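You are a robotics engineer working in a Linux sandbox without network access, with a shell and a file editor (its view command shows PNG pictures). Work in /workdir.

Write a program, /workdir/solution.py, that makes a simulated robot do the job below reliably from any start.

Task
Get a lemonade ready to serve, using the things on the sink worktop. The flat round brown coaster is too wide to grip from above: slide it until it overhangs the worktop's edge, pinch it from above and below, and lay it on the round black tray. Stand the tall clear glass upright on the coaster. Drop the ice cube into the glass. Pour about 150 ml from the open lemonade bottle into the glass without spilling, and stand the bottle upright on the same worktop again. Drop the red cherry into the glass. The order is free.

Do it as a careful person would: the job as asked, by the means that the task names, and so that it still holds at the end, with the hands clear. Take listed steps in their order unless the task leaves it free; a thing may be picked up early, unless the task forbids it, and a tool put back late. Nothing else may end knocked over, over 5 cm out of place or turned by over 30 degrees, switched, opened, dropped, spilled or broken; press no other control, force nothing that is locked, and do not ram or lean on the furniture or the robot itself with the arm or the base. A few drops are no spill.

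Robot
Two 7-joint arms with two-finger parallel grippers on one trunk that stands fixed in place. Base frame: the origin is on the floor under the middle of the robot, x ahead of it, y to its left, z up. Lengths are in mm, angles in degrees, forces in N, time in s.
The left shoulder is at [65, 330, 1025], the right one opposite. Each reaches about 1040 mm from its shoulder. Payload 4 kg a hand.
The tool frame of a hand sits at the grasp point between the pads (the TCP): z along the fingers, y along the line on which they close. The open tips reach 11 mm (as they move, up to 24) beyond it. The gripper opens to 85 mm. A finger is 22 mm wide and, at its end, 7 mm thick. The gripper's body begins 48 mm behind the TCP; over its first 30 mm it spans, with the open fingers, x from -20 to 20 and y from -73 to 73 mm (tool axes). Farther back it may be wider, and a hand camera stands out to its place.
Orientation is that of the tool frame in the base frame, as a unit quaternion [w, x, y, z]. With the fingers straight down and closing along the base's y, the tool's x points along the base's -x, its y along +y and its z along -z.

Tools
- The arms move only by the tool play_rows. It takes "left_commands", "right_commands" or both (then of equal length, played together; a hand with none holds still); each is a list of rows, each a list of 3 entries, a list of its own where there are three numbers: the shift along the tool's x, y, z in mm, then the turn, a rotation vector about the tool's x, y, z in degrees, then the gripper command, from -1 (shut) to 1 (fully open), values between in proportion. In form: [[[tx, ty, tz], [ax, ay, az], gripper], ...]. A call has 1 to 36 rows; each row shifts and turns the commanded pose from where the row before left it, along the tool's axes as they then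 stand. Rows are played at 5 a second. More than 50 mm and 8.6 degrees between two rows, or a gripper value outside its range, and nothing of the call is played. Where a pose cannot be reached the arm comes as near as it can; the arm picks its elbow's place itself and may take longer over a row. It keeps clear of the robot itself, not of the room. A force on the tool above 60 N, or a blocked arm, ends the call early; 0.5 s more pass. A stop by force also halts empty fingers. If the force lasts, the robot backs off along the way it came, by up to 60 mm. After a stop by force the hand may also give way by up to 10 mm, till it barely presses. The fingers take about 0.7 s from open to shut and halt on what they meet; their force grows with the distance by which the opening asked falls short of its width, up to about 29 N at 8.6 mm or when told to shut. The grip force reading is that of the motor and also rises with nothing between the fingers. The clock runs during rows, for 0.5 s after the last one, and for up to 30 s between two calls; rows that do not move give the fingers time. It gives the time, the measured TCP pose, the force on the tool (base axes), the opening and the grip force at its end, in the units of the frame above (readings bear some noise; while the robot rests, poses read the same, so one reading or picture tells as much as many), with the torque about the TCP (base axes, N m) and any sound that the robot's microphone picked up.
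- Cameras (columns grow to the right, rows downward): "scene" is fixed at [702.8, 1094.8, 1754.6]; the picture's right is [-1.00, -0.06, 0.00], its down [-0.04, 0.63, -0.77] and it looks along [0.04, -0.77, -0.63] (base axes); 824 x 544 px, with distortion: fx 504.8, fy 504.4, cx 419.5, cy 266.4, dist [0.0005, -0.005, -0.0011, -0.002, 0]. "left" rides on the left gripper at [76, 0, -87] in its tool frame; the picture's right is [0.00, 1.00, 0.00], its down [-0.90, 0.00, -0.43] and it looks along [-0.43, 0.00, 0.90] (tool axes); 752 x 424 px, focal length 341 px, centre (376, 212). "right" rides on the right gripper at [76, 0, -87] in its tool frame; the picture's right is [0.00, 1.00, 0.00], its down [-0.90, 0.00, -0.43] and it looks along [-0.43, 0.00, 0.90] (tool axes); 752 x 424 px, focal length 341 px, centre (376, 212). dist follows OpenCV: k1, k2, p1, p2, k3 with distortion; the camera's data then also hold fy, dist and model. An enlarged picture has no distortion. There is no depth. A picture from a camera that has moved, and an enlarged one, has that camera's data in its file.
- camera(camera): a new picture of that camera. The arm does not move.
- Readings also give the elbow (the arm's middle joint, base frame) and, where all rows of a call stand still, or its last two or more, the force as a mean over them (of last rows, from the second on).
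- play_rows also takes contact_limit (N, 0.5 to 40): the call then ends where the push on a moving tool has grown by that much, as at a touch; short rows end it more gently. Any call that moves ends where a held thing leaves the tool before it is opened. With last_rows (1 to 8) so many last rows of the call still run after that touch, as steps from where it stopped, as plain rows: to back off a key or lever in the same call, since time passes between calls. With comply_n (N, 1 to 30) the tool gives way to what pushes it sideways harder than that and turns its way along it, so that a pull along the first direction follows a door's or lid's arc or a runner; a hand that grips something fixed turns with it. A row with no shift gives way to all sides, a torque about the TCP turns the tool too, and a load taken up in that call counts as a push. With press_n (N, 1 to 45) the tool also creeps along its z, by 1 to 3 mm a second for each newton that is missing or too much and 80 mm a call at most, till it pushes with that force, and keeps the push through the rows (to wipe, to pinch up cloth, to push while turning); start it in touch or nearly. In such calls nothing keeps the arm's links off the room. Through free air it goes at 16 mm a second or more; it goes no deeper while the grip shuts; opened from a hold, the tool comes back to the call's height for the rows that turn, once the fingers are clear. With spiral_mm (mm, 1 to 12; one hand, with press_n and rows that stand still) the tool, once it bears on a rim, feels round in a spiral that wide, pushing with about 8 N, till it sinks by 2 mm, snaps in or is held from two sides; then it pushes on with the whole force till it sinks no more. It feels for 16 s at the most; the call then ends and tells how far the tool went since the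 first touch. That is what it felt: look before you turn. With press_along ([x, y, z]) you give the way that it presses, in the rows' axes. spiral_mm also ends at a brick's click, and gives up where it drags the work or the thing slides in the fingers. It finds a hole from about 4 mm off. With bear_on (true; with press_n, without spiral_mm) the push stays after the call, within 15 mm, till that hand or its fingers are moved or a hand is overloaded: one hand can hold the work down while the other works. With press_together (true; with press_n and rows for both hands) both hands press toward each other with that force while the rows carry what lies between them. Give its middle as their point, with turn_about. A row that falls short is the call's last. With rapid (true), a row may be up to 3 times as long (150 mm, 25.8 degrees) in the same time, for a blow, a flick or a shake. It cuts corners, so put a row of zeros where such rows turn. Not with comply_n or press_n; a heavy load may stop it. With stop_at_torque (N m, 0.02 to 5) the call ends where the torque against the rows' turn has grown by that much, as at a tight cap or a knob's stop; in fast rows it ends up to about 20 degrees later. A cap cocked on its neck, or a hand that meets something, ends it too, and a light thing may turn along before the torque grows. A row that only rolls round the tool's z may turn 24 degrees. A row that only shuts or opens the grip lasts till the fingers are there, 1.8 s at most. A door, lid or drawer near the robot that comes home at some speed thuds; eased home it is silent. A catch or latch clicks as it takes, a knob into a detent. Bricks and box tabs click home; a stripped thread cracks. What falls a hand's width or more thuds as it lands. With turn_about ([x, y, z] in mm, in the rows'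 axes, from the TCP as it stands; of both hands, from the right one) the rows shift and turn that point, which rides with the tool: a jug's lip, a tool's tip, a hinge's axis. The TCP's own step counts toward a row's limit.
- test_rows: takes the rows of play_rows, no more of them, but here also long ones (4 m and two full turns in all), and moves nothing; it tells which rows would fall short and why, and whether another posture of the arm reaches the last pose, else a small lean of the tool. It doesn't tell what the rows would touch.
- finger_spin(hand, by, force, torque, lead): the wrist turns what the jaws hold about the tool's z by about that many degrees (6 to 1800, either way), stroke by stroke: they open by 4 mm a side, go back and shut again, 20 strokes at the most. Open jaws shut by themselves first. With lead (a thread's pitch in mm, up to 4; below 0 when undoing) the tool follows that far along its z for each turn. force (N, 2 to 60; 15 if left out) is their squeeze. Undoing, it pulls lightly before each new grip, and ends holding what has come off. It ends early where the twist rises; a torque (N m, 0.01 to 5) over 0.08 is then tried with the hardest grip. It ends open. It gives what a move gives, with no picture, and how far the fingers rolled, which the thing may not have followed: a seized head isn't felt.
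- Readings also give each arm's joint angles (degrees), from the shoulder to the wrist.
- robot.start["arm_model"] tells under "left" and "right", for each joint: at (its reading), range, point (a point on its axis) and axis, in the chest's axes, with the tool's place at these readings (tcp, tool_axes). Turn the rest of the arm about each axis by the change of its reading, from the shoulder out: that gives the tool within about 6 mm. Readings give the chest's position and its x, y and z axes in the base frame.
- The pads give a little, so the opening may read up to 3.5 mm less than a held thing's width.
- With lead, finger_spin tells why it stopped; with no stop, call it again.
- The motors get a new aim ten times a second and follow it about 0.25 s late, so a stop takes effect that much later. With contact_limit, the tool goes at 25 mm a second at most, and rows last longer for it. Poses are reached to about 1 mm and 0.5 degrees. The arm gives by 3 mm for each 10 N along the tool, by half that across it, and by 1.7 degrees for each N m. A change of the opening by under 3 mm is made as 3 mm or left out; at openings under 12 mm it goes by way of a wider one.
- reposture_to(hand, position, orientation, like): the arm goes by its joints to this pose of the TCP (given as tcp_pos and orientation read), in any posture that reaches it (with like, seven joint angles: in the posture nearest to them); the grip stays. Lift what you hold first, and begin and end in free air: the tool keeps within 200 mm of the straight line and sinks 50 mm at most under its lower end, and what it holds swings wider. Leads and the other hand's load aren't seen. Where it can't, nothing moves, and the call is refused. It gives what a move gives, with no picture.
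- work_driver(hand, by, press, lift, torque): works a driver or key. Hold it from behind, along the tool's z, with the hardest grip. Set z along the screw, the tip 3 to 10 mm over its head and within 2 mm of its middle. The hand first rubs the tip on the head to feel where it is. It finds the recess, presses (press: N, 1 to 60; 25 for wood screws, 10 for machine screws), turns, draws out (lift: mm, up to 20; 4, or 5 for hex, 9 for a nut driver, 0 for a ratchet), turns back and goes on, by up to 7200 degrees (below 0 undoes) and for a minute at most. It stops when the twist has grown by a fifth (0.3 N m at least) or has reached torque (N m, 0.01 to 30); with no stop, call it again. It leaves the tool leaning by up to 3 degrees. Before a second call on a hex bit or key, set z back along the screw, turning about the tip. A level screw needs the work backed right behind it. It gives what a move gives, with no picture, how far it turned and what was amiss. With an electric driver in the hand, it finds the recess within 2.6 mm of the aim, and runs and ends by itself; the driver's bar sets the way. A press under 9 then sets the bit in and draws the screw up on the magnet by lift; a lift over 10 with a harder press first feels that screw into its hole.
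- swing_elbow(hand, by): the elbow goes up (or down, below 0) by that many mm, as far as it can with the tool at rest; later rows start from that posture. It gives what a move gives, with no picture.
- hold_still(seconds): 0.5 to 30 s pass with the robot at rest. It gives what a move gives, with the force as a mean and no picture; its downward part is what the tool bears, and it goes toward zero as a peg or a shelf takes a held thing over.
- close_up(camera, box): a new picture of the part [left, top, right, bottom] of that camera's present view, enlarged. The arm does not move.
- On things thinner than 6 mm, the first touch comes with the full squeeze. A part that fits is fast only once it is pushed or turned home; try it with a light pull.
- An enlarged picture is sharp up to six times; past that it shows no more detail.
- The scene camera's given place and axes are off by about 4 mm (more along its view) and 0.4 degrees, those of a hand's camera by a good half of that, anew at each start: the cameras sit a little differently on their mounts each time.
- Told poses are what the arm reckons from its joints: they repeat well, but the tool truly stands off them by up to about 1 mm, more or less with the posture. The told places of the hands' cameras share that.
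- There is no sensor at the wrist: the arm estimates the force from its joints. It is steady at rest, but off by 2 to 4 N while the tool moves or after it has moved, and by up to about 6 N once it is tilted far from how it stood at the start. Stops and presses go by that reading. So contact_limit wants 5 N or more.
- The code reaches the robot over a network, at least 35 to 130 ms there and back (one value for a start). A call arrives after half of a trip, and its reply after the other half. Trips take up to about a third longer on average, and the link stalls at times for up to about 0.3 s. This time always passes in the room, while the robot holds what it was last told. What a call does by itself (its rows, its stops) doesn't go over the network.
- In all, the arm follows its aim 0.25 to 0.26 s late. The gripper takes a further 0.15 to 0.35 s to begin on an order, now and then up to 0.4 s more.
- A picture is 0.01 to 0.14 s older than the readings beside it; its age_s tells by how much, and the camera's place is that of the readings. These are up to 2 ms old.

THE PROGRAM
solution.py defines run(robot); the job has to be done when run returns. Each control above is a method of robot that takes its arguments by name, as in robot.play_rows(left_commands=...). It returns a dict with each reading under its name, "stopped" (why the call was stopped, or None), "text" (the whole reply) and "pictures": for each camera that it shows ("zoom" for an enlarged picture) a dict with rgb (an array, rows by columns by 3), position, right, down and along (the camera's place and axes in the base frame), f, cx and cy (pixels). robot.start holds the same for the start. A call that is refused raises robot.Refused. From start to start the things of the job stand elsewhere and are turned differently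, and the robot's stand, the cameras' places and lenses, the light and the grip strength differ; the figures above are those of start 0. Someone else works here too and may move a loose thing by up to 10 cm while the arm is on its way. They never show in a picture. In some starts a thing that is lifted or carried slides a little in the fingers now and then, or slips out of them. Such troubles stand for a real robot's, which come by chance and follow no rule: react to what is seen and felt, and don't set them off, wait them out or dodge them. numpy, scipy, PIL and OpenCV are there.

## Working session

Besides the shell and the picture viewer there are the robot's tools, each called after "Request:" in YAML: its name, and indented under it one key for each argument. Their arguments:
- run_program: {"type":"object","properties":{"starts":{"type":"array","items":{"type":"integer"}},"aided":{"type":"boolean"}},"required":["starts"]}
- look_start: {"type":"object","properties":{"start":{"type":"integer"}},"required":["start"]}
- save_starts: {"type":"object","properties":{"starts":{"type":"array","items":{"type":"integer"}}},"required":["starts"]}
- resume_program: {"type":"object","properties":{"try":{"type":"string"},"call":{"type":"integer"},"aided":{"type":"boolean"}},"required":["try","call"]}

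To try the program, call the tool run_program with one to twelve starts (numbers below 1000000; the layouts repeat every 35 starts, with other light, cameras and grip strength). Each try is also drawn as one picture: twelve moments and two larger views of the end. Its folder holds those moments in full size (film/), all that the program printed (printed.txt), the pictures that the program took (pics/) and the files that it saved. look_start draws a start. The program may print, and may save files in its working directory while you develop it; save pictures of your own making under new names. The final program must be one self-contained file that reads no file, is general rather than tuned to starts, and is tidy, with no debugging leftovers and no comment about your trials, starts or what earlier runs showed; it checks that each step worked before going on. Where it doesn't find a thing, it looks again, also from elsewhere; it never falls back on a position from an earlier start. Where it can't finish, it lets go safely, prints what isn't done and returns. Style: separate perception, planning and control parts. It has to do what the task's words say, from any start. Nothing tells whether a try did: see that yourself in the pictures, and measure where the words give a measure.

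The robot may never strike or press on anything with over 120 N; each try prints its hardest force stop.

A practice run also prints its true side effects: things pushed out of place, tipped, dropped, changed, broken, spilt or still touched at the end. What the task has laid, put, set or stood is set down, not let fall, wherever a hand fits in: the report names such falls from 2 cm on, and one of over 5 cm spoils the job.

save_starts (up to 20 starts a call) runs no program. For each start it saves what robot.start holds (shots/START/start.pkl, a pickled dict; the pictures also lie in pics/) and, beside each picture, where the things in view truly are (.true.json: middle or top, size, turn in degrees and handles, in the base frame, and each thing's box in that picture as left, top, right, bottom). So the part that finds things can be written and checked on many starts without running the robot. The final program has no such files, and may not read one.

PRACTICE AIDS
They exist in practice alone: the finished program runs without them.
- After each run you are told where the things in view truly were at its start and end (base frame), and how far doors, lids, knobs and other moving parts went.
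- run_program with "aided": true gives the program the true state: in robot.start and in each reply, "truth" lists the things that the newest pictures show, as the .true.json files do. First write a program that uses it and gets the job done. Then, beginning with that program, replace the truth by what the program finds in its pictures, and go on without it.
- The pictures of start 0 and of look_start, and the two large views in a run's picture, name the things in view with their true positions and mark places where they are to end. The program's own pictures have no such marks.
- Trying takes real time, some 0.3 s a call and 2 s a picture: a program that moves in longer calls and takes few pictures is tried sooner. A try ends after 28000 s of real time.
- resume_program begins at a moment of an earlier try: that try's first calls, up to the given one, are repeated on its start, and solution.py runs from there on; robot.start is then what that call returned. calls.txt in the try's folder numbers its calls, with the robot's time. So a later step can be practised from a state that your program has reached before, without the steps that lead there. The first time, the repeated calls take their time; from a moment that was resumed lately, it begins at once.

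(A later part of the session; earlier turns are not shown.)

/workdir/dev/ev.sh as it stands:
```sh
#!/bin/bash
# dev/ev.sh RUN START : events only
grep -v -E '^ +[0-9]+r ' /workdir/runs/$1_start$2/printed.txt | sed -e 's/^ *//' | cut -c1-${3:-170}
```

View /workdir/runs/010_start15/film.png

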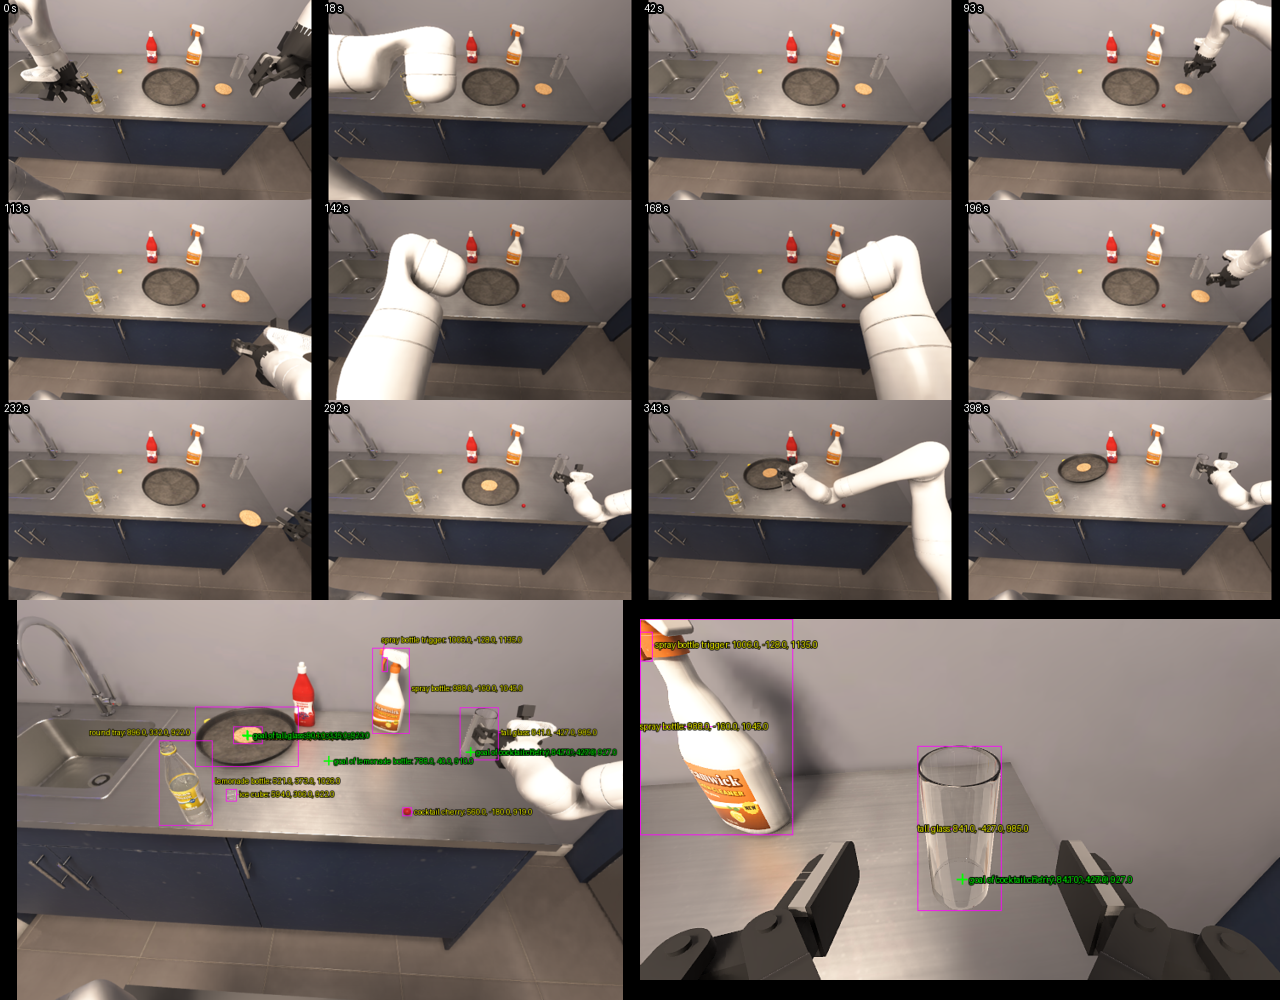

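```bash
cd /workdir; free -m; cat /sys/fs/cgroup/memory.max /sys/fs/cgroup/memory.peak /sys/fs/cgroup/memory.events 2>/dev/null; nproc; (dmesg 2>/dev/null | tail -3); for s in 2 10 12 27; do echo == $s; dev/ev.sh 010 $s 330 | grep -v '^pour' | awk '!(/^While/ && seen[$0]++>1)' | head -62; done
```

```text
               total        used        free      shared  buff/cache   available
Mem:            3984         313        3719          13         151        3671
Swap:              0           0           0
2
== 2
cherry opening (18.5, 13, 23)
survey tray  [-3, -3, 0]; bottle 0.59 0.21 [2, -2, 0]; coaster 0.70 0.41 [-4, 0, 0]; cherry 0.77 0.23 [-3, -1, 0]; cap 0.77 0.17 [950.0, 398.0, 910.0]; glass 0.65 0.31 [-6, 0, 0]; ice 0.51 0.48 [523, -533, 0]; top [577.  48. 910.] -0.3 -547.0 661.0 clutter [[475.0, -173.0], [484.0, 143.0]] eyes [[-1.3, 0.4, 2.2], [-2.7, 1.0, 1.5
look 19 approach:coaster 0.72 0.07 err [-3, 0, 0]
look 21 approach:coaster 0.66 0.10 err [-1, 0, 0]
truth: coaster [724.0, -350.0, 913.0] -> [590.0, -348.0, 913.0] tilt 0
look 23 draw_coaster_to_edge:coaster 0.67 0.00 err [-1, 0, 0]
look 25 approach:coaster 0.69 0.04 err [-1, 0, 0]
look 27 lay_coaster:tray 0.32 0.17 err [-5, -1, 0]
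truth: coaster [832.0, 58.0, 949.0] -> [829.0, 56.0, 945.0] tilt 35
truth: coaster [829.0, 56.0, 945.0] -> [825.0, 53.0, 917.0] tilt 0
look 29 lay_coaster:coaster 0.64 0.01 err [-2, -1, 0]
look 31 approach:glass 0.74 0.23 err [-4, 0, 0]
look 33 approach:glass 0.80 0.21 err [-4, 0, 0]
look 35 stand:coaster 0.39 0.28 err [-2, -1, 0]
While trying to stand the glass on the coaster: the coaster is not in sight.
look 37 relocate:coaster 0.60 0.04 err [-2, -2, 0]
look 39 stand:coaster 0.39 0.27 err [-6, -1, 0]
look 41 stand:glass 0.63 0.30 err [-6, -3, 0]
test_rows: left hand would fall short: row 3 (row 3: joint 5 at its end (1 is at the shoulder); short by 40.0 mm and 0.0 degrees; another posture of the arm reaches the last pose)
look 43 approach:bottle 0.66 0.17 err [2, -1, 0]
look 45 approach:bottle 0.67 0.17 err [0, -1, 0]
look 47 pour:glass 0.59 0.29 err [-9, -5, 0]
49 neck 0.58 [ 1.  0. -4.]
50 neck 0.62 [ 2.  0. -3.]
look 74 stand:bottle 0.63 0.25 err [0, -1, 0]
look 76 side_look:glass 0.63 0.46 err [4, -1, 0]
While trying to drop the ice into the glass: no way was found to take the ice.
While trying to drop the ice into the glass: no way was found to take the ice.
look 78 approach:cherry 0.79 0.08 err [-2, -1, 0]
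look 80 approach:cherry 0.78 0.05 err [-1, -1, 0]
look 82 drop:glass 0.65 0.34 err [-3, -1, 0]
truth: cherry [818.0, 54.0, 1094.0] -> [826.0, 69.0, 949.0] tilt 82
truth: cherry [826.0, 69.0, 949.0] -> [829.0, 68.0, 943.0] tilt 100
look 84 drop:glass 0.66 0.37 err [-3, -1, 0]
novelty 9.1
look 86 side_look:glass 0.64 0.52 err [4, -1, 0]
UNDONE ['drop the ice into the glass']
== 10
cherry opening (17.0, 13, 23)
survey tray  [4, 3, 0]; bottle 0.57 0.22 [1, 0, 0]; coaster 0.63 0.45 [1, 1, 0]; cherry 0.71 0.17 [1, 0, 0]; cap 0.68 0.16 [850.0, 350.0, 910.0]; glass 0.73 0.41 [3, -1, 0]; ice 0.43 0.35 [-2, 1, 0]; top [479.   3. 910.] 0.0 -553.0 657.0 clutter [] eyes [[2.0, 2.0, 1.3], [-3.5, -1.0, 6.2]]
look 19 approach:glass 0.80 0.46 err [1, -5, 0]
look 21 approach:glass 0.84 0.45 err [0, -3, 0]
look 23 stand:glass 0.79 0.30 err [5, -2, 0]
While trying to lay the coaster on the tray: the glass was in the way.
look 25 approach:coaster 0.72 0.01 err [-1, 1, 0]
look 27 approach:coaster 0.72 0.05 err [-1, 1, 0]
truth: coaster [632.0, -512.0, 913.0] -> [495.0, -483.0, 913.0] tilt 0
look 29 draw_coaster_to_edge:coaster 0.73 0.00 err [0, 1, 0]
look 31 approach:coaster 0.52 0.02 err [3, 2, 0]
look 33 lay_coaster:tray 0.76 0.20 err [-2, 3, 0]
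truth: coaster [734.0, 9.0, 949.0] -> [731.0, 6.0, 944.0] tilt 35
truth: coaster [731.0, 6.0, 944.0] -> [713.0, -9.0, 924.0] tilt 8
truth: tray [720.0, 0.0, 922.0] -> [707.0, -11.0, 922.0] tilt 0
truth: coaster [713.0, -9.0, 924.0] -> [714.0, -8.0, 917.0] tilt 0
look 35 lay_coaster:coaster 0.39 0.05 err [4, 11, 0]
While trying to lay the coaster on the tray: the coaster is not in sight.
look 37 relocate:coaster 0.58 0.04 err [0, -1, 0]
look 39 approach:glass 0.78 0.29 err [8, 0, 0]
look 41 approach:glass 0.78 0.24 err [5, 0, 0]
look 43 stand:coaster 0.38 0.23 err [0, -1, 0]
While trying to stand the glass on the coaster: the coaster is not in sight.
look 45 relocate:coaster 0.70 0.05 err [0, 1, 0]
look 47 stand:coaster 0.40 0.22 err [0, -1, 0]
look 49 stand:glass 0.73 0.23 err [4, -2, 0]
look 51 approach:ice 0.70 0.49 err [0, 0, 0]
look 53 approach:ice 0.71 0.47 err [0, 1, 0]
truth: ice [731.0, 302.0, 922.0] -> [686.0, 343.0, 922.0] tilt 0
While trying to drop the ice into the glass: the fingers shut to 0 mm and did not hold the ice.
look 55 approach:ice 0.48 0.38 err [1, 2, 0] MOVED ice [-44.  41.   0.] err [1, 2, 0]
While trying to drop the ice into the glass: the ice or something near it is not where it was.
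look 57 approach:ice 0.77 0.38 err [0, 1, 0]
look 59 approach:ice 0.73 0.46 err [0, 1, 0]
look 61 drop:glass 0.70 0.27 err [-1, 1, 0]
look 63 drop:glass 0.67 0.27 err [-1, 1, 0]
control:
novelty 12.6
truth: ice [707.0, -8.0, 1094.0] -> [715.0, -10.0, 946.0] tilt 0
look 65 drop:glass 0.70 0.27 err [-1, 1, 0]
novelty 5.8
look 67 approach:cherry 0.78 0.08 err [3, 4, 0]
look 69 approach:cherry 0.77 0.08 err [2, 3, 0]
look 71 drop:glass 0.72 0.26 err [1, -1, 0]
truth: ice [715.0, -10.0, 946.0] -> [719.0, -12.0, 946.0] tilt 0
truth: cherry [706.0, -10.0, 1094.0] -> [694.0, -5.0, 945.0] tilt 172
look 73 drop:glass 0.70 0.27 err [-1, -1, 0]
novelty 11.4
look 75 approach:bottle 0.68 0.38 err [0, 0, 0]
look 77 approach:bottle 0.70 0.37 err [0, 0, 0]
look 79 pour:glass 0.76 0.29 err [0, -1, 0]
81 neck 0.61 [4. 1. 2.]
82 neck 0.61 [ 0.  0. -2.]
truth: ice [719.0, -12.0, 946.0] -> [715.0, -15.0, 952.0] tilt 2
truth: ice [714.0, -15.0, 954.0] -> [714.0, -16.0, 959.0] tilt 5
truth: ice [714.0, -16.0, 959.0] -> [711.0, -17.0, 963.0] tilt 2
truth: ice [711.0, -17.0, 963.0] -> [704.0, -15.0, 969.0] tilt 1
truth: ice [704.0, -16.0, 967.0] -> [718.0, -11.0, 974.0] tilt 7
truth: ice [718.0, -11.0, 977.0] -> [718.0, -11.0, 985.0] tilt 6
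truth: ice [718.0, -11.0, 987.0] -> [718.0, -11.0, 999.0] tilt 6
truth: ice [718.0, -11.0, 1006.0] -> [719.0, -11.0, 1014.0] tilt 6
look 106 stand:bottle 0.65 0.37 err [-1, 1, 0]
== 12
cherry opening (17.5, 13, 23)
survey tray  [-2, 1, 0]; bottle 0.59 0.25 [2, 0, 0]; cap 0.67 0.36 [-1, -3, 0]; glass 0.73 0.35 [-3, 1, 0]; ice 0.45 0.44 [209, 415, 0]; top [474. -48. 910.] -0.3 -549.0 661.0 clutter [] eyes [[2.5, 0.2, -4.7], [-1.0, 1.3, 0.2]]
While trying to lay the coaster on the tray: the coaster is not in sight.
look 29 approach:coaster 0.76 0.01 err [-1, 1, 0]
look 31 approach:coaster 0.76 0.02 err [-1, 0, 0]
truth: coaster [530.0, -494.0, 913.0] -> [488.0, -494.0, 913.0] tilt 0
look 33 draw_coaster_to_edge:coaster 0.76 0.01 err [0, 0, 0]
look 35 approach:coaster 0.55 0.04 err [0, 1, 0]
look 37 lay_coaster:tray 0.74 0.22 err [-2, -1, 0]
truth: coaster [731.0, -45.0, 951.0] -> [727.0, -46.0, 945.0] tilt 36
truth: coaster [727.0, -46.0, 945.0] -> [721.0, -48.0, 917.0] tilt 0
look 39 lay_coaster:coaster 0.53 0.05 err [-2, -1, 0]
look 41 approach:glass 0.78 0.34 err [1, -2, 0]
look 43 approach:glass 0.84 0.30 err [-1, -2, 0]
look 45 stand:coaster 0.38 0.19 err [-2, -1, 0]
While trying to stand the glass on the coaster: the coaster is not in sight.
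look 47 relocate:coaster 0.64 0.02 err [-1, -2, 0]
look 49 stand:coaster 0.37 0.20 err [-1, -2, 0]
While trying to stand the glass on the coaster: the coaster is not in sight.
look 51 relocate:coaster 0.60 0.00 err [0, -1, 0]
look 53 stand:coaster 0.41 0.19 err [3, -7, 0]
look 55 stand:glass 0.74 0.26 err [0, -1, 0]
look 57 approach:ice 0.48 0.40 err [223, 417, 0]
look 59 approach:ice 0.46 0.42 err [247, 417, 0] MOVED ice [24.  0.  0.] err [247, 417, 0]
While trying to drop the ice into the glass: the ice or something near it is not where it was.
look 61 approach:ice 0.48 0.47 err [233, 417, 0]
look 63 approach:ice 0.46 0.42 err [257, 417, 0] MOVED ice [25.  0.  0.] err [257, 417, 0]
While trying to drop the ice into the glass: the fingers shut to 0 mm and did not hold the ice.
look 65 approach:ice 0.48 0.35 err [275, 417, 0] MOVED ice [17.  0.  0.] err [275, 417, 0]
While trying to drop the ice into the glass: the ice or something near it is not where it was.
look 67 approach:ice 0.43 0.36 err [284, 414, 0]
look 69 approach:ice 0.43 0.42 err [184, 338, 0] MOVED ice [-100.  -76.    0.] err [184, 338, 0]
look 71 approach:bottle 0.70 0.19 err [1, -1, 0]
look 73 approach:bottle 0.68 0.24 err [0, -1, 0]
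look 75 stand:bottle 0.69 0.20 err [-1, -1, 0]
While trying to drop the ice into the glass: the bottle was in the way.
look 77 approach:ice 0.32 0.14 err [184, 338, 0]
While trying to drop the ice into the glass: the ice is not in sight.
look 79 relocate:ice 0.42 0.41 err [218, 412, 0] MOVED ice [34. 74.  0.] err [218, 412, 0]
look 81 approach:ice 0.37 0.33 err [218, 412, 0]
While trying to drop the ice into the glass: the ice is not in sight.
look 83 relocate:ice 0.47 0.34 err [252, 416, 0] MOVED ice [34.  3.  0.] err [252, 416, 0]
look 85 approach:ice 0.48 0.38 err [272, 417, 0] MOVED ice [20.  1.  0.] err [272, 417, 0]
While trying to drop the cherry into the glass: the cherry is not in sight.
look 101 approach:cherry 0.79 0.06 err [1, 1, 0]
look 103 approach:cherry 0.78 0.04 err [1, 1, 0]
While trying to drop the cherry into the glass: the right hand was stopped: stopped in row 14 (right hand): the held thing left the tool; the commanded pose is now the measured one.
look 105 relocate:cherry 0.69 0.08 err [2, -3, 0] MOVED cherry [ 30. -33.   0.] err [2, -3, 0]
look 107 approach:cherry 0.73 0.13 err [1, 2, 0]
look 109 approach:cherry 0.73 0.15 err [1, 2, 0]
While trying to drop the cherry into the glass: the right hand has no way to go on.
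While trying to drop the cherry into the glass: the right hand has no way to go on.
look 111 stand:cherry 0.80 0.17 err [0, 0, 0]
look 113 approach:bottle 0.68 0.19 err [-2, -2, 0]
look 115 approach:bottle 0.70 0.21 err [-1, -1, 0]
look 117 pour:glass 0.76 0.30 err [0, -1, 0]
119 neck 0.60 [ 2. -1.  1.]
120 neck 0.56 [-2.  1.  2.]
look 145 stand:bottle 0.69 0.25 err [0, -1, 0]
UNDONE ['drop the ice into the glass', 'drop the cherry into the glass']
== 27
cherry opening (18.0, 13, 23)
survey tray  [-1, 1, 0]; bottle 0.66 0.21 [-1, 1, 0]; coaster 0.71 0.42 [-2, 0, 0]; cherry 0.80 0.25 [0, 0, 0]; cap 0.53 0.18 [845.0, 501.0, 910.0]; glass 0.66 0.34 [-1, 0, 0]; ice 0.52 0.46 [252, -414, 0]; top [477. 151. 910.] 0.1 -551.0 659.0 clutter [[470.0, -172.0], [494.0, 136.0]] eyes [[-0.7, -2.2, 1.0], [1.0, -0.4, -4.2]]
look 19 approach:coaster 0.75 0.01 err [0, -2, 0]
look 21 approach:coaster 0.75 0.07 err [0, -1, 0]
truth: coaster [717.0, -257.0, 913.0] -> [780.0, -318.0, 913.0] tilt 0
While trying to lay the coaster on the tray: the fingertips did not come down on the worktop.
look 23 approach:coaster 0.69 0.05 err [-1, 0, 0] MOVED coaster [ 63. -60.   0.] err [-1, 0, 0]
While trying to lay the coaster on the tray: the coaster or something near it is not where it was.
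look 25 approach:coaster 0.71 0.10 err [-1, -1, 0]
look 27 approach:coaster 0.71 0.11 err [0, -1, 0]
truth: coaster [780.0, -318.0, 913.0] -> [494.0, -319.0, 913.0] tilt 0
look 29 draw_coaster_to_edge:coaster 0.74 0.00 err [-1, 0, 0]
look 31 approach:coaster 0.51 0.01 err [1, 1, 0]
look 33 lay_coaster:tray 0.28 0.26 err [-1, 1, 0]
While trying to lay the coaster on the tray: the tray is not in sight.
look 35 relocate:tray 0.50 0.16 err [-1, -5, 0]
look 37 lay_coaster:tray 0.29 0.25 err [5, -1, 0]
truth: coaster [731.0, 139.0, 952.0] -> [727.0, 140.0, 946.0] tilt 37
truth: coaster [727.0, 140.0, 946.0] -> [718.0, 143.0, 917.0] tilt 0
look 39 lay_coaster:coaster 0.71 0.02 err [0, 1, 0]
look 41 approach:glass 0.58 0.27 err [-1, -1, 0]
look 43 approach:glass 0.66 0.30 err [-1, -1, 0]
look 45 stand:coaster 0.34 0.10 err [0, 1, 0]
While trying to stand the glass on the coaster: the coaster is not in sight.
look 47 relocate:coaster 0.52 0.11 err [-2, -1, 0]
look 49 stand:coaster 0.32 0.10 err [-2, -1, 0]
While trying to stand the glass on the coaster: the coaster is not in sight.
look 51 relocate:coaster 0.40 0.07 err [-1, 0, 0]
look 53 stand:coaster 0.37 0.10 err [-1, 0, 0]
look 55 relocate:coaster 0.42 0.06 err [-1, 0, 0]
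look 57 stand:coaster 0.37 0.11 err [-1, 0, 0]
look 59 relocate:coaster 0.29 0.06 err [-1, 0, 0]
look 61 relocate:coaster 0.50 0.04 err [-2, 1, 0]
look 63 stand:coaster 0.33 0.11 err [-2, 1, 0]
look 65 relocate:coaster 0.37 0.07 err [-2, 1, 0]
look 67 relocate:coaster 0.52 0.07 err [-3, 1, 0]
look 69 stand:coaster 0.31 0.11 err [-3, 1, 0]
look 71 relocate:coaster 0.42 0.07 err [-2, -1, 0]
look 73 stand:coaster 0.34 0.24 err [-2, -1, 0]
look 75 relocate:coaster 0.50 0.06 err [-3, -1, 0]
look 77 stand:coaster 0.36 0.11 err [-3, -1, 0]
look 79 relocate:coaster 0.44 0.09 err [-2, 0, 0]
look 81 stand:glass 0.77 0.30 err [3, -1, 0]
UNDONE ['stand the glass on the coaster', 'drop the ice into the glass', 'drop the cherry into the glass', 'pour the lemonade']
```

```bash
cd /workdir && ls -la . src dev && wc -l src/*.py && cat dev/build.sh
```

```text
.:
total 144
drwxr-xr-x  9 agent agent   4096 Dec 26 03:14 .
drwxr-xr-x 22 root  root    4096 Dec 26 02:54 ..
drwxr-xr-x  2 agent agent   4096 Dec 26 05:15 __pycache__
drwxr-xr-x  2 agent agent   4096 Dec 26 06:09 dev
drwxr-xr-x  2 agent agent   4096 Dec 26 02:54 pics
drwxr-xr-x 24 agent agent   4096 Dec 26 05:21 runs
drwxr-xr-x 37 agent agent   4096 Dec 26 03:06 shots
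-rw-r--r--  1 agent agent 104734 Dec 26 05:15 solution.py
drwxr-xr-x  2 agent agent   4096 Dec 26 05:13 src
drwxr-xr-x  3 agent agent   4096 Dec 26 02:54 start0

dev:
total 11644
drwxr-xr-x 2 agent agent    4096 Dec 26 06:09 .
drwxr-xr-x 9 agent agent    4096 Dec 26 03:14 ..
-rw-r--r-- 1 agent agent    3681 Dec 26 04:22 aid.py
-rwxr-xr-x 1 agent agent      92 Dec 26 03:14 build.sh
-rw-r--r-- 1 agent agent    1492 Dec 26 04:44 ds.py
-rwxr-xr-x 1 agent agent     149 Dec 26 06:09 ev.sh
-rw-r--r-- 1 agent agent    3573 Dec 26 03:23 exp1.py
-rw-r--r-- 1 agent agent    1463 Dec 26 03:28 exp2.py
-rw-r--r-- 1 agent agent    1004 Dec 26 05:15 exp3.py
-rw-r--r-- 1 agent agent    3220 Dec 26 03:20 exp_base.py
-rwxr-xr-x 1 agent agent     256 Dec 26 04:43 lg.sh
-rw-r--r-- 1 agent agent    5426 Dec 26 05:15 log.py
-rw-r--r-- 1 agent agent 1420609 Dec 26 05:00 m0.png
-rw-r--r-- 1 agent agent 2438887 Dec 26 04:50 m1.png
-rw-r--r-- 1 agent agent 3424546 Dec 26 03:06 m2.png
-rw-r--r-- 1 agent agent 2930163 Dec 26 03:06 m3.png
-rw-r--r-- 1 agent agent    7263 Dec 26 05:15 mock.py
-rw-r--r-- 1 agent agent     796 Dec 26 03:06 mont.py
-rwxr-xr-x 1 agent agent     215 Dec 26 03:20 pr.sh
-rw-r--r-- 1 agent agent     438 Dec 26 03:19 pv.py
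-rw-r--r-- 1 agent agent    1227 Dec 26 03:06 summ.py
-rw-r--r-- 1 agent agent     857 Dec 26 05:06 t_cal.py
-rw-r--r-- 1 agent agent    2009 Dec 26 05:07 t_cal2.py
-rw-r--r-- 1 agent agent    1245 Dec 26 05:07 t_cal3.py
-rw-r--r-- 1 agent agent     793 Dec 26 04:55 t_crop.py
-rw-r--r-- 1 agent agent    1217 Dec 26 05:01 t_ice.py
-rw-r--r-- 1 agent agent    1403 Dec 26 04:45 t_ik.py
-rw-r--r-- 1 agent agent     660 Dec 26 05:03 t_lev.py
-rw-r--r-- 1 agent agent    1295 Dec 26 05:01 t_near.py
-rw-r--r-- 1 agent agent     978 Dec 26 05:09 t_new.py
-rw-r--r-- 1 agent agent     817 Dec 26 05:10 t_new2.py
-rw-r--r-- 1 agent agent     624 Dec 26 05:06 t_ov.py
-rw-r--r-- 1 agent agent    1290 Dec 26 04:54 t_pat.py
-rw-r--r-- 1 agent agent    2110 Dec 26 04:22 t_plan.py
-rw-r--r-- 1 agent agent    1130 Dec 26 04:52 t_prof.py
-rw-r--r-- 1 agent agent    1345 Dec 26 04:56 t_rz.py
-rw-r--r-- 1 agent agent    1459 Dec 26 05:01 t_rz2.py
-rw-r--r-- 1 agent agent    1018 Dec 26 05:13 t_scene.py
-rw-r--r-- 1 agent agent    1541 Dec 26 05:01 t_sur.py
-rw-r--r-- 1 agent agent    1048 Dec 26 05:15 truth.py
-rw-r--r-- 1 agent agent    1087 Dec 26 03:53 util.py
-rw-r--r-- 1 agent agent 1537319 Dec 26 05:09 v.png

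src:
total 140
drwxr-xr-x 2 agent agent  4096 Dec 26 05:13 .
drwxr-xr-x 9 agent agent  4096 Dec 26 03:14 ..
-rw-r--r-- 1 agent agent   680 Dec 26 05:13 00_head.py
-rw-r--r-- 1 agent agent   677 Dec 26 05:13 05_things.py
-rw-r--r-- 1 agent agent  3282 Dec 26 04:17 10_geometry.py
-rw-r--r-- 1 agent agent  8024 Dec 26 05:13 15_world.py
-rw-r--r-- 1 agent agent  6008 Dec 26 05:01 20_picture.py
-rw-r--r-- 1 agent agent  6853 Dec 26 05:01 22_patterns.py
-rw-r--r-- 1 agent agent  8566 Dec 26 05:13 24_find.py
-rw-r--r-- 1 agent agent  2675 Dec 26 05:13 26_pour_sight.py
-rw-r--r-- 1 agent agent  4650 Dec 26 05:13 30_arm.py
-rw-r--r-- 1 agent agent  7066 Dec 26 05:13 32_judge.py
-rw-r--r-- 1 agent agent 16739 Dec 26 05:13 34_moves.py
-rw-r--r-- 1 agent agent  4849 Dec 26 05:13 36_planner.py
-rw-r--r-- 1 agent agent  6338 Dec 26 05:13 40_control.py
-rw-r--r-- 1 agent agent  3403 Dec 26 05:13 50_job.py
-rw-r--r-- 1 agent agent  3715 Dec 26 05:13 52_look.py
-rw-r--r-- 1 agent agent  2636 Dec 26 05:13 53_pouring.py
-rw-r--r-- 1 agent agent  7146 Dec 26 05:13 54_steps.py
-rw-r--r-- 1 agent agent  4997 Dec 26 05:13 56_pour.py
   18 src/00_head.py
   14 src/05_things.py
  108 src/10_geometry.py
  183 src/15_world.py
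  117 src/20_picture.py
  129 src/22_patterns.py
  164 src/24_find.py
   57 src/26_pour_sight.py
   86 src/30_arm.py
  138 src/32_judge.py
  319 src/34_moves.py
   94 src/36_planner.py
  149 src/40_control.py
   81 src/50_job.py
   77 src/52_look.py
   61 src/53_pouring.py
  155 src/54_steps.py
  107 src/56_pour.py
 2057 total
#!/bin/bash
cd /workdir; cat src/*.py "$@" > solution.py; python3 -m py_compile solution.py
```

```bash
cd /workdir && cat src/00_head.py src/05_things.py src/10_geometry.py src/15_world.py
```

```text
"""Get a lemonade ready to serve: coaster on the tray, glass on the coaster, ice, cherry, 150 ml.

The file has four parts. Geometry and the model of the room come first. Perception finds the
things in pictures. Planning chooses a hand and its poses, and moves nothing. Control drives the
robot, and the job at the end puts the steps together and checks each of them.
"""
import copy
import itertools
import math
from contextlib import suppress
from dataclasses import dataclass, field, replace
from functools import cached_property, lru_cache

import cv2
import numpy as np
from scipy import ndimage
from scipy.spatial import cKDTree
from scipy.spatial.transform import Rotation

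# Sizes of the things, in mm.
WORKTOP_HEIGHT, WORKTOP_DEPTH = 910.0, 610.0
TRAY_RADIUS, TRAY_RIM, TRAY_FLOOR = 175.0, 24.0, 4.0
COASTER_RADIUS, COASTER_THICKNESS = 50.0, 6.0
GLASS_RADIUS, GLASS_HEIGHT, GLASS_FLOOR = 32.0, 150.0, 14.0
GLASS_BORE = (27.5, 29.5)    # inner radius at the floor and at the rim
BOTTLE_RADIUS, BOTTLE_HEIGHT, MOUTH_RADIUS = 33.0, 232.0, 12.5
ICE_SIDE, ICE_HEIGHT = 26.0, 24.0
CHERRY_RADIUS = 10.0
WIDTHS = {"coaster": COASTER_THICKNESS, "glass": 2 * GLASS_RADIUS, "bottle": 2 * BOTTLE_RADIUS, "ice": ICE_SIDE,
          "cherry": 2 * CHERRY_RADIUS}
SERVING = 150.0                              # ml
DISPLACES = {"ice": 7.0, "cherry": 2.0}      # ml


# ======================================================================
# Geometry
# ======================================================================

UP = np.array([0.0, 0.0, 1.0])


def vec(xy, z):
    return np.array([xy[0], xy[1], z], float)


def unit(v):
    return v / np.linalg.norm(v, axis=-1, keepdims=True)


def heading(degrees):
    """The level unit vector with this azimuth."""
    a = np.radians(degrees)
    return np.array([np.cos(a), np.sin(a), 0.0])


def azimuth_of(v):
    return float(np.degrees(np.arctan2(v[1], v[0])))


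def wrap(degrees, period=360.0):
    return (degrees + period / 2) % period - period / 2


def apart(a, b):
    """Level distance between two points."""
    return math.hypot(a[0] - b[0], a[1] - b[1])


def turn(axis, degrees):
    return cv2.Rodrigues(np.asarray(axis, float) * np.radians(degrees))[0]


def rotation_vector(R):
    """The axis of a rotation, as long as its angle in degrees."""
    return np.degrees(cv2.Rodrigues(R)[0][:, 0])


def aim(azimuth, pitch, roll=0.0):
    """Tool axes: fingers toward the azimuth, pitched down; camera on top at roll 0."""
    level, p = heading(azimuth), np.radians(pitch)
    z = level * np.cos(p) - UP * np.sin(p)
    x = level * np.sin(p) + UP * np.cos(p)
    return np.array([x, heading(azimuth - 90), z]).T @ turn(UP, roll)


def circle(radius, count):
    a = np.arange(count) * 2 * np.pi / count
    return radius * np.column_stack([np.cos(a), np.sin(a), np.zeros(count)])


def gap_to_cylinder(points, place, radius, height):
    """Distance of points from an upright cylinder; below zero inside it."""
    beside = np.sqrt((points[..., 0] - place[0]) ** 2 + (points[..., 1] - place[1]) ** 2) - radius
    return np.maximum(beside, points[..., 2] - place[2] - height)


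@dataclass
class Pose:
    p: np.ndarray
    R: np.ndarray

    def moved(self, shift):
        return Pose(self.p + shift, self.R)

    def backed(self, distance):
        return self.moved(-distance * self.R[:, 2])

    def at_height(self, z):
        return Pose(vec(self.p, z), self.R)

    def place(self, points):
        """Points in the tool frame, given in the base frame."""
        return self.p + np.asarray(points, float) @ self.R.T

    def local(self, points):
        return (np.asarray(points, float) - self.p) @ self.R

    def gap(self, other):
        """Distance in mm and angle in degrees to another pose."""
        return math.hypot(*(other.p - self.p)), math.hypot(*rotation_vector(self.R.T @ other.R))

    def toward(self, other, shares):
        """Poses at these shares of the straight way to another pose."""
        spin = rotation_vector(self.R.T @ other.R)
        return [Pose(self.p + s * (other.p - self.p), self.R @ turn(spin, s)) for s in shares]


def holding(point, at, R):
    """The pose with axes R that puts a point of the tool frame at a place."""
    return Pose(at - R @ point, R)


def sweep(poses, step, angle):
    """The straight ways between the poses, cut into steps no longer and no wider than these."""
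    passed = poses[:1]
    for a, b in zip(poses, poses[1:]):
        distance, degrees = a.gap(b)
        count = 1 + int(max(distance / step, degrees / angle))
        passed += a.toward(b, np.arange(1, count + 1) / count)
    return passed


# ======================================================================
# The room and the hand
# ======================================================================

SHAPES = {  # upright cylinders that enclose a thing: radius, height
    "tray": [(TRAY_RADIUS, TRAY_FLOOR)],
    "coaster": [(COASTER_RADIUS, COASTER_THICKNESS)],
    "glass": [(GLASS_RADIUS, GLASS_HEIGHT)],
    "bottle": [(BOTTLE_RADIUS, 165.0), (24.0, 195.0), (17.0, BOTTLE_HEIGHT)],
    "ice": [(17.0, ICE_HEIGHT)],
    "cherry": [(CHERRY_RADIUS + 1, 2 * CHERRY_RADIUS)],
    "cap": [(16.0, 16.0)],
}
BOTTLE_PROFILE = [(30, 0), (32, 10), (32, 45), (32, 80), (32, 120), (31, 145), (27, 165), (21, 185),
                  (16, 205), (16, 214), (MOUTH_RADIUS, BOTTLE_HEIGHT)]


@lru_cache
def body_points(name):
    """Points on the surface of an upright thing, from the middle of its foot."""
    radius, height = SHAPES[name][0]
    profile = [(radius, z) for z in np.linspace(0, height, 2 + int(height // 50))]
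    return np.vstack([circle(r, 16) + UP * z for r, z in (BOTTLE_PROFILE if name == "bottle" else profile)])


@dataclass
class Worktop:
    """The worktop: a point on its front edge, the azimuth into it, and its free ends along the edge."""
    origin: np.ndarray
    azimuth: float
    right_end: float = -620.0
    left_end: float = 620.0

    @property
    def height(self):
        return self.origin[2]

    def at(self, inward, leftward, above=0.0):
        return self.origin + inward * heading(self.azimuth) + leftward * heading(self.azimuth + 90) + above * UP

    def coordinates(self, points):
        offset = points - self.origin
        return offset @ heading(self.azimuth), offset @ heading(self.azimuth + 90)

    def surface(self, border):
        """Points all over the worktop, but for a border."""
        return np.array([self.at(inward, leftward) for inward in np.linspace(border, WORKTOP_DEPTH - border, 15)
                         for leftward in np.linspace(self.right_end + border, self.left_end - border, 30)])

    def margin(self, points):
        """How far points lie inside the worktop's outline."""
        inward, leftward = self.coordinates(points)
        return np.minimum(np.minimum(inward, WORKTOP_DEPTH - inward),
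                          np.minimum(leftward - self.right_end, self.left_end - leftward))


@dataclass
class World:
    """What is known of the room."""
    worktop: Worktop
    places: dict                                   # name -> middle of the thing's foot
    clutter: list = field(default_factory=list)    # (place, radius, height) of what else stands there
    ice_yaw: float = 0.0

    def with_place(self, name, place):
        """The same room with one thing elsewhere, or without it."""
        places = {**self.places, name: place}
        return replace(self, places={key: value for key, value in places.items() if value is not None})

    def with_move(self, name, place):
        """The same room with one thing elsewhere, and with it whatever it bears."""
        old, reach = self.places[name], SHAPES[name][0][0]
        return replace(self, places={key: at + place - old if at[2] > old[2] and apart(at, old) < reach else at
                                     for key, at in self.places.items()}).with_place(name, place)

    def rests_on(self, name, base, within):
        return name in self.places and base in self.places and apart(self.places[name], self.places[base]) < within

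    def set_down(self, name, points):
        """The points at the height at which this thing would stand there."""
        points = np.array(points, float)
        points[..., 2] = self.worktop.height
        for base, reach, rise in (("tray", TRAY_RADIUS - 10, TRAY_FLOOR),
                                  ("coaster", COASTER_RADIUS - 5, COASTER_THICKNESS),
                                  ("glass", GLASS_RADIUS - 5, GLASS_FLOOR)):
            if base == name:
                break
            if base in self.places:
                over = np.linalg.norm((points - self.places[base])[..., :2], axis=-1) < reach
                points[..., 2] = np.where(over, self.places[base][2] + rise, points[..., 2])
        return points

    def cylinders(self, but=()):
        """Place, radius and height of the cylinders that enclose the things."""
        return self.clutter + [(place, *shape) for name, place in self.places.items() if name not in but
                               for shape in SHAPES[name]]

    def bodies(self, but=()):
        """For each of those cylinders: points that enclose it with some room to spare."""
        return [place + np.vstack([circle(radius + 7, 12) + UP * z for z in (0, height + 4)])
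                for place, radius, height in self.cylinders(but)]

    def gap_to_room(self, points):
        """Distance of points from the worktop, the wall behind it and the tray's floor."""
        inward, _ = self.worktop.coordinates(points)
        gap = np.minimum(np.maximum(-inward, points[..., 2] - self.worktop.height), WORKTOP_DEPTH - 20 - inward)
        return np.minimum(gap, gap_to_cylinder(points, self.places["tray"], *SHAPES["tray"][0]))

    def gap_to_things(self, points, ignore=()):
        """Distance of points from the tray's rim and from the things that are not ignored."""
        tray = self.places["tray"]
        across = np.abs(gap_to_cylinder(points, tray, TRAY_RADIUS - 7, np.inf)) - 7
        gap = np.maximum(across, points[..., 2] - tray[2] - TRAY_RIM)
        for cylinder in self.cylinders(but=("tray", *ignore)):
            gap = np.minimum(gap, gap_to_cylinder(points, *cylinder))
        return gap


# The hand, in its tool frame.
OPEN, WRIST_LENGTH = 85.0, 310.0
EYE = np.array([76.0, 0.0, -87.0])
PAD_POINTS = 16


def fingertip(opening):
    """How far the fingers reach beyond the TCP: they swing forward as they shut."""
    return float(np.sqrt(57.5 ** 2 - (opening / 2 - 5.7) ** 2) - 33.0)


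def corners(xs, ys, zs):
    return np.array(list(itertools.product(xs, ys, zs)), float)


def finger_parts(opening, side):
    """Corners of a finger's pad, of its back and of its linkage."""
    half, tip = opening / 2, fingertip(opening)
    parts = (corners((-11, 11), (half, half + 7), (tip, tip - 20)),
             corners((-14, 14), (half + 14,), (tip - 22,)),
             corners((-14, 14), (half + 31,), (tip - 45,)),
             corners((-18, 18), (62 + 0.2 * half,), (-64 - 0.55 * half,)))
    return [part * [1, side, 1] for part in parts]


@lru_cache
def hand_points(opening):
    """Points on the surface of hand and wrist; the pads come first."""
    left, right = finger_parts(opening, 1), finger_parts(opening, -1)
    rings = [circle(radius, 12) + UP * z for radius, z in
             ((39, -85), (39, -120), (43, -155), (43, -190), (43, -225), (47, -260), (58, -WRIST_LENGTH))]
    fittings = [corners((-20, 0, 20), (-20, 0, 20), (-58,)), corners((64, 94), (-15, 15), (-76, -108)),
                corners((-62,), (-16, 16), (-72, -110)), corners((60, 85), (-45, 0, 45), (-140, -165))]
    return np.vstack([left[0], right[0], *left[1:], *right[1:], *rings, *fittings])


@dataclass
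class Hold:
    """A thing in the fingers."""
    name: str
    foot: np.ndarray      # middle of its foot, in the tool frame
    upright: np.ndarray   # the tool's axes when it was taken

    @classmethod
    def of(cls, name, place, pose):
        return cls(name, pose.local(place), pose.R)

    def point(self, offset):
        """In the tool frame: the point of the thing that lay at this offset from its foot."""
        return self.foot + offset @ self.upright

    @cached_property
    def points(self):
        return self.point(body_points(self.name))

    @property
    def azimuth(self):
        """Where the hand pointed when it took the thing."""
        return azimuth_of(self.upright[:, 2])

    def level(self, azimuth):
        """Tool axes that keep the thing upright while the hand points toward this azimuth."""
        return turn(UP, azimuth - self.azimuth) @ self.upright
```

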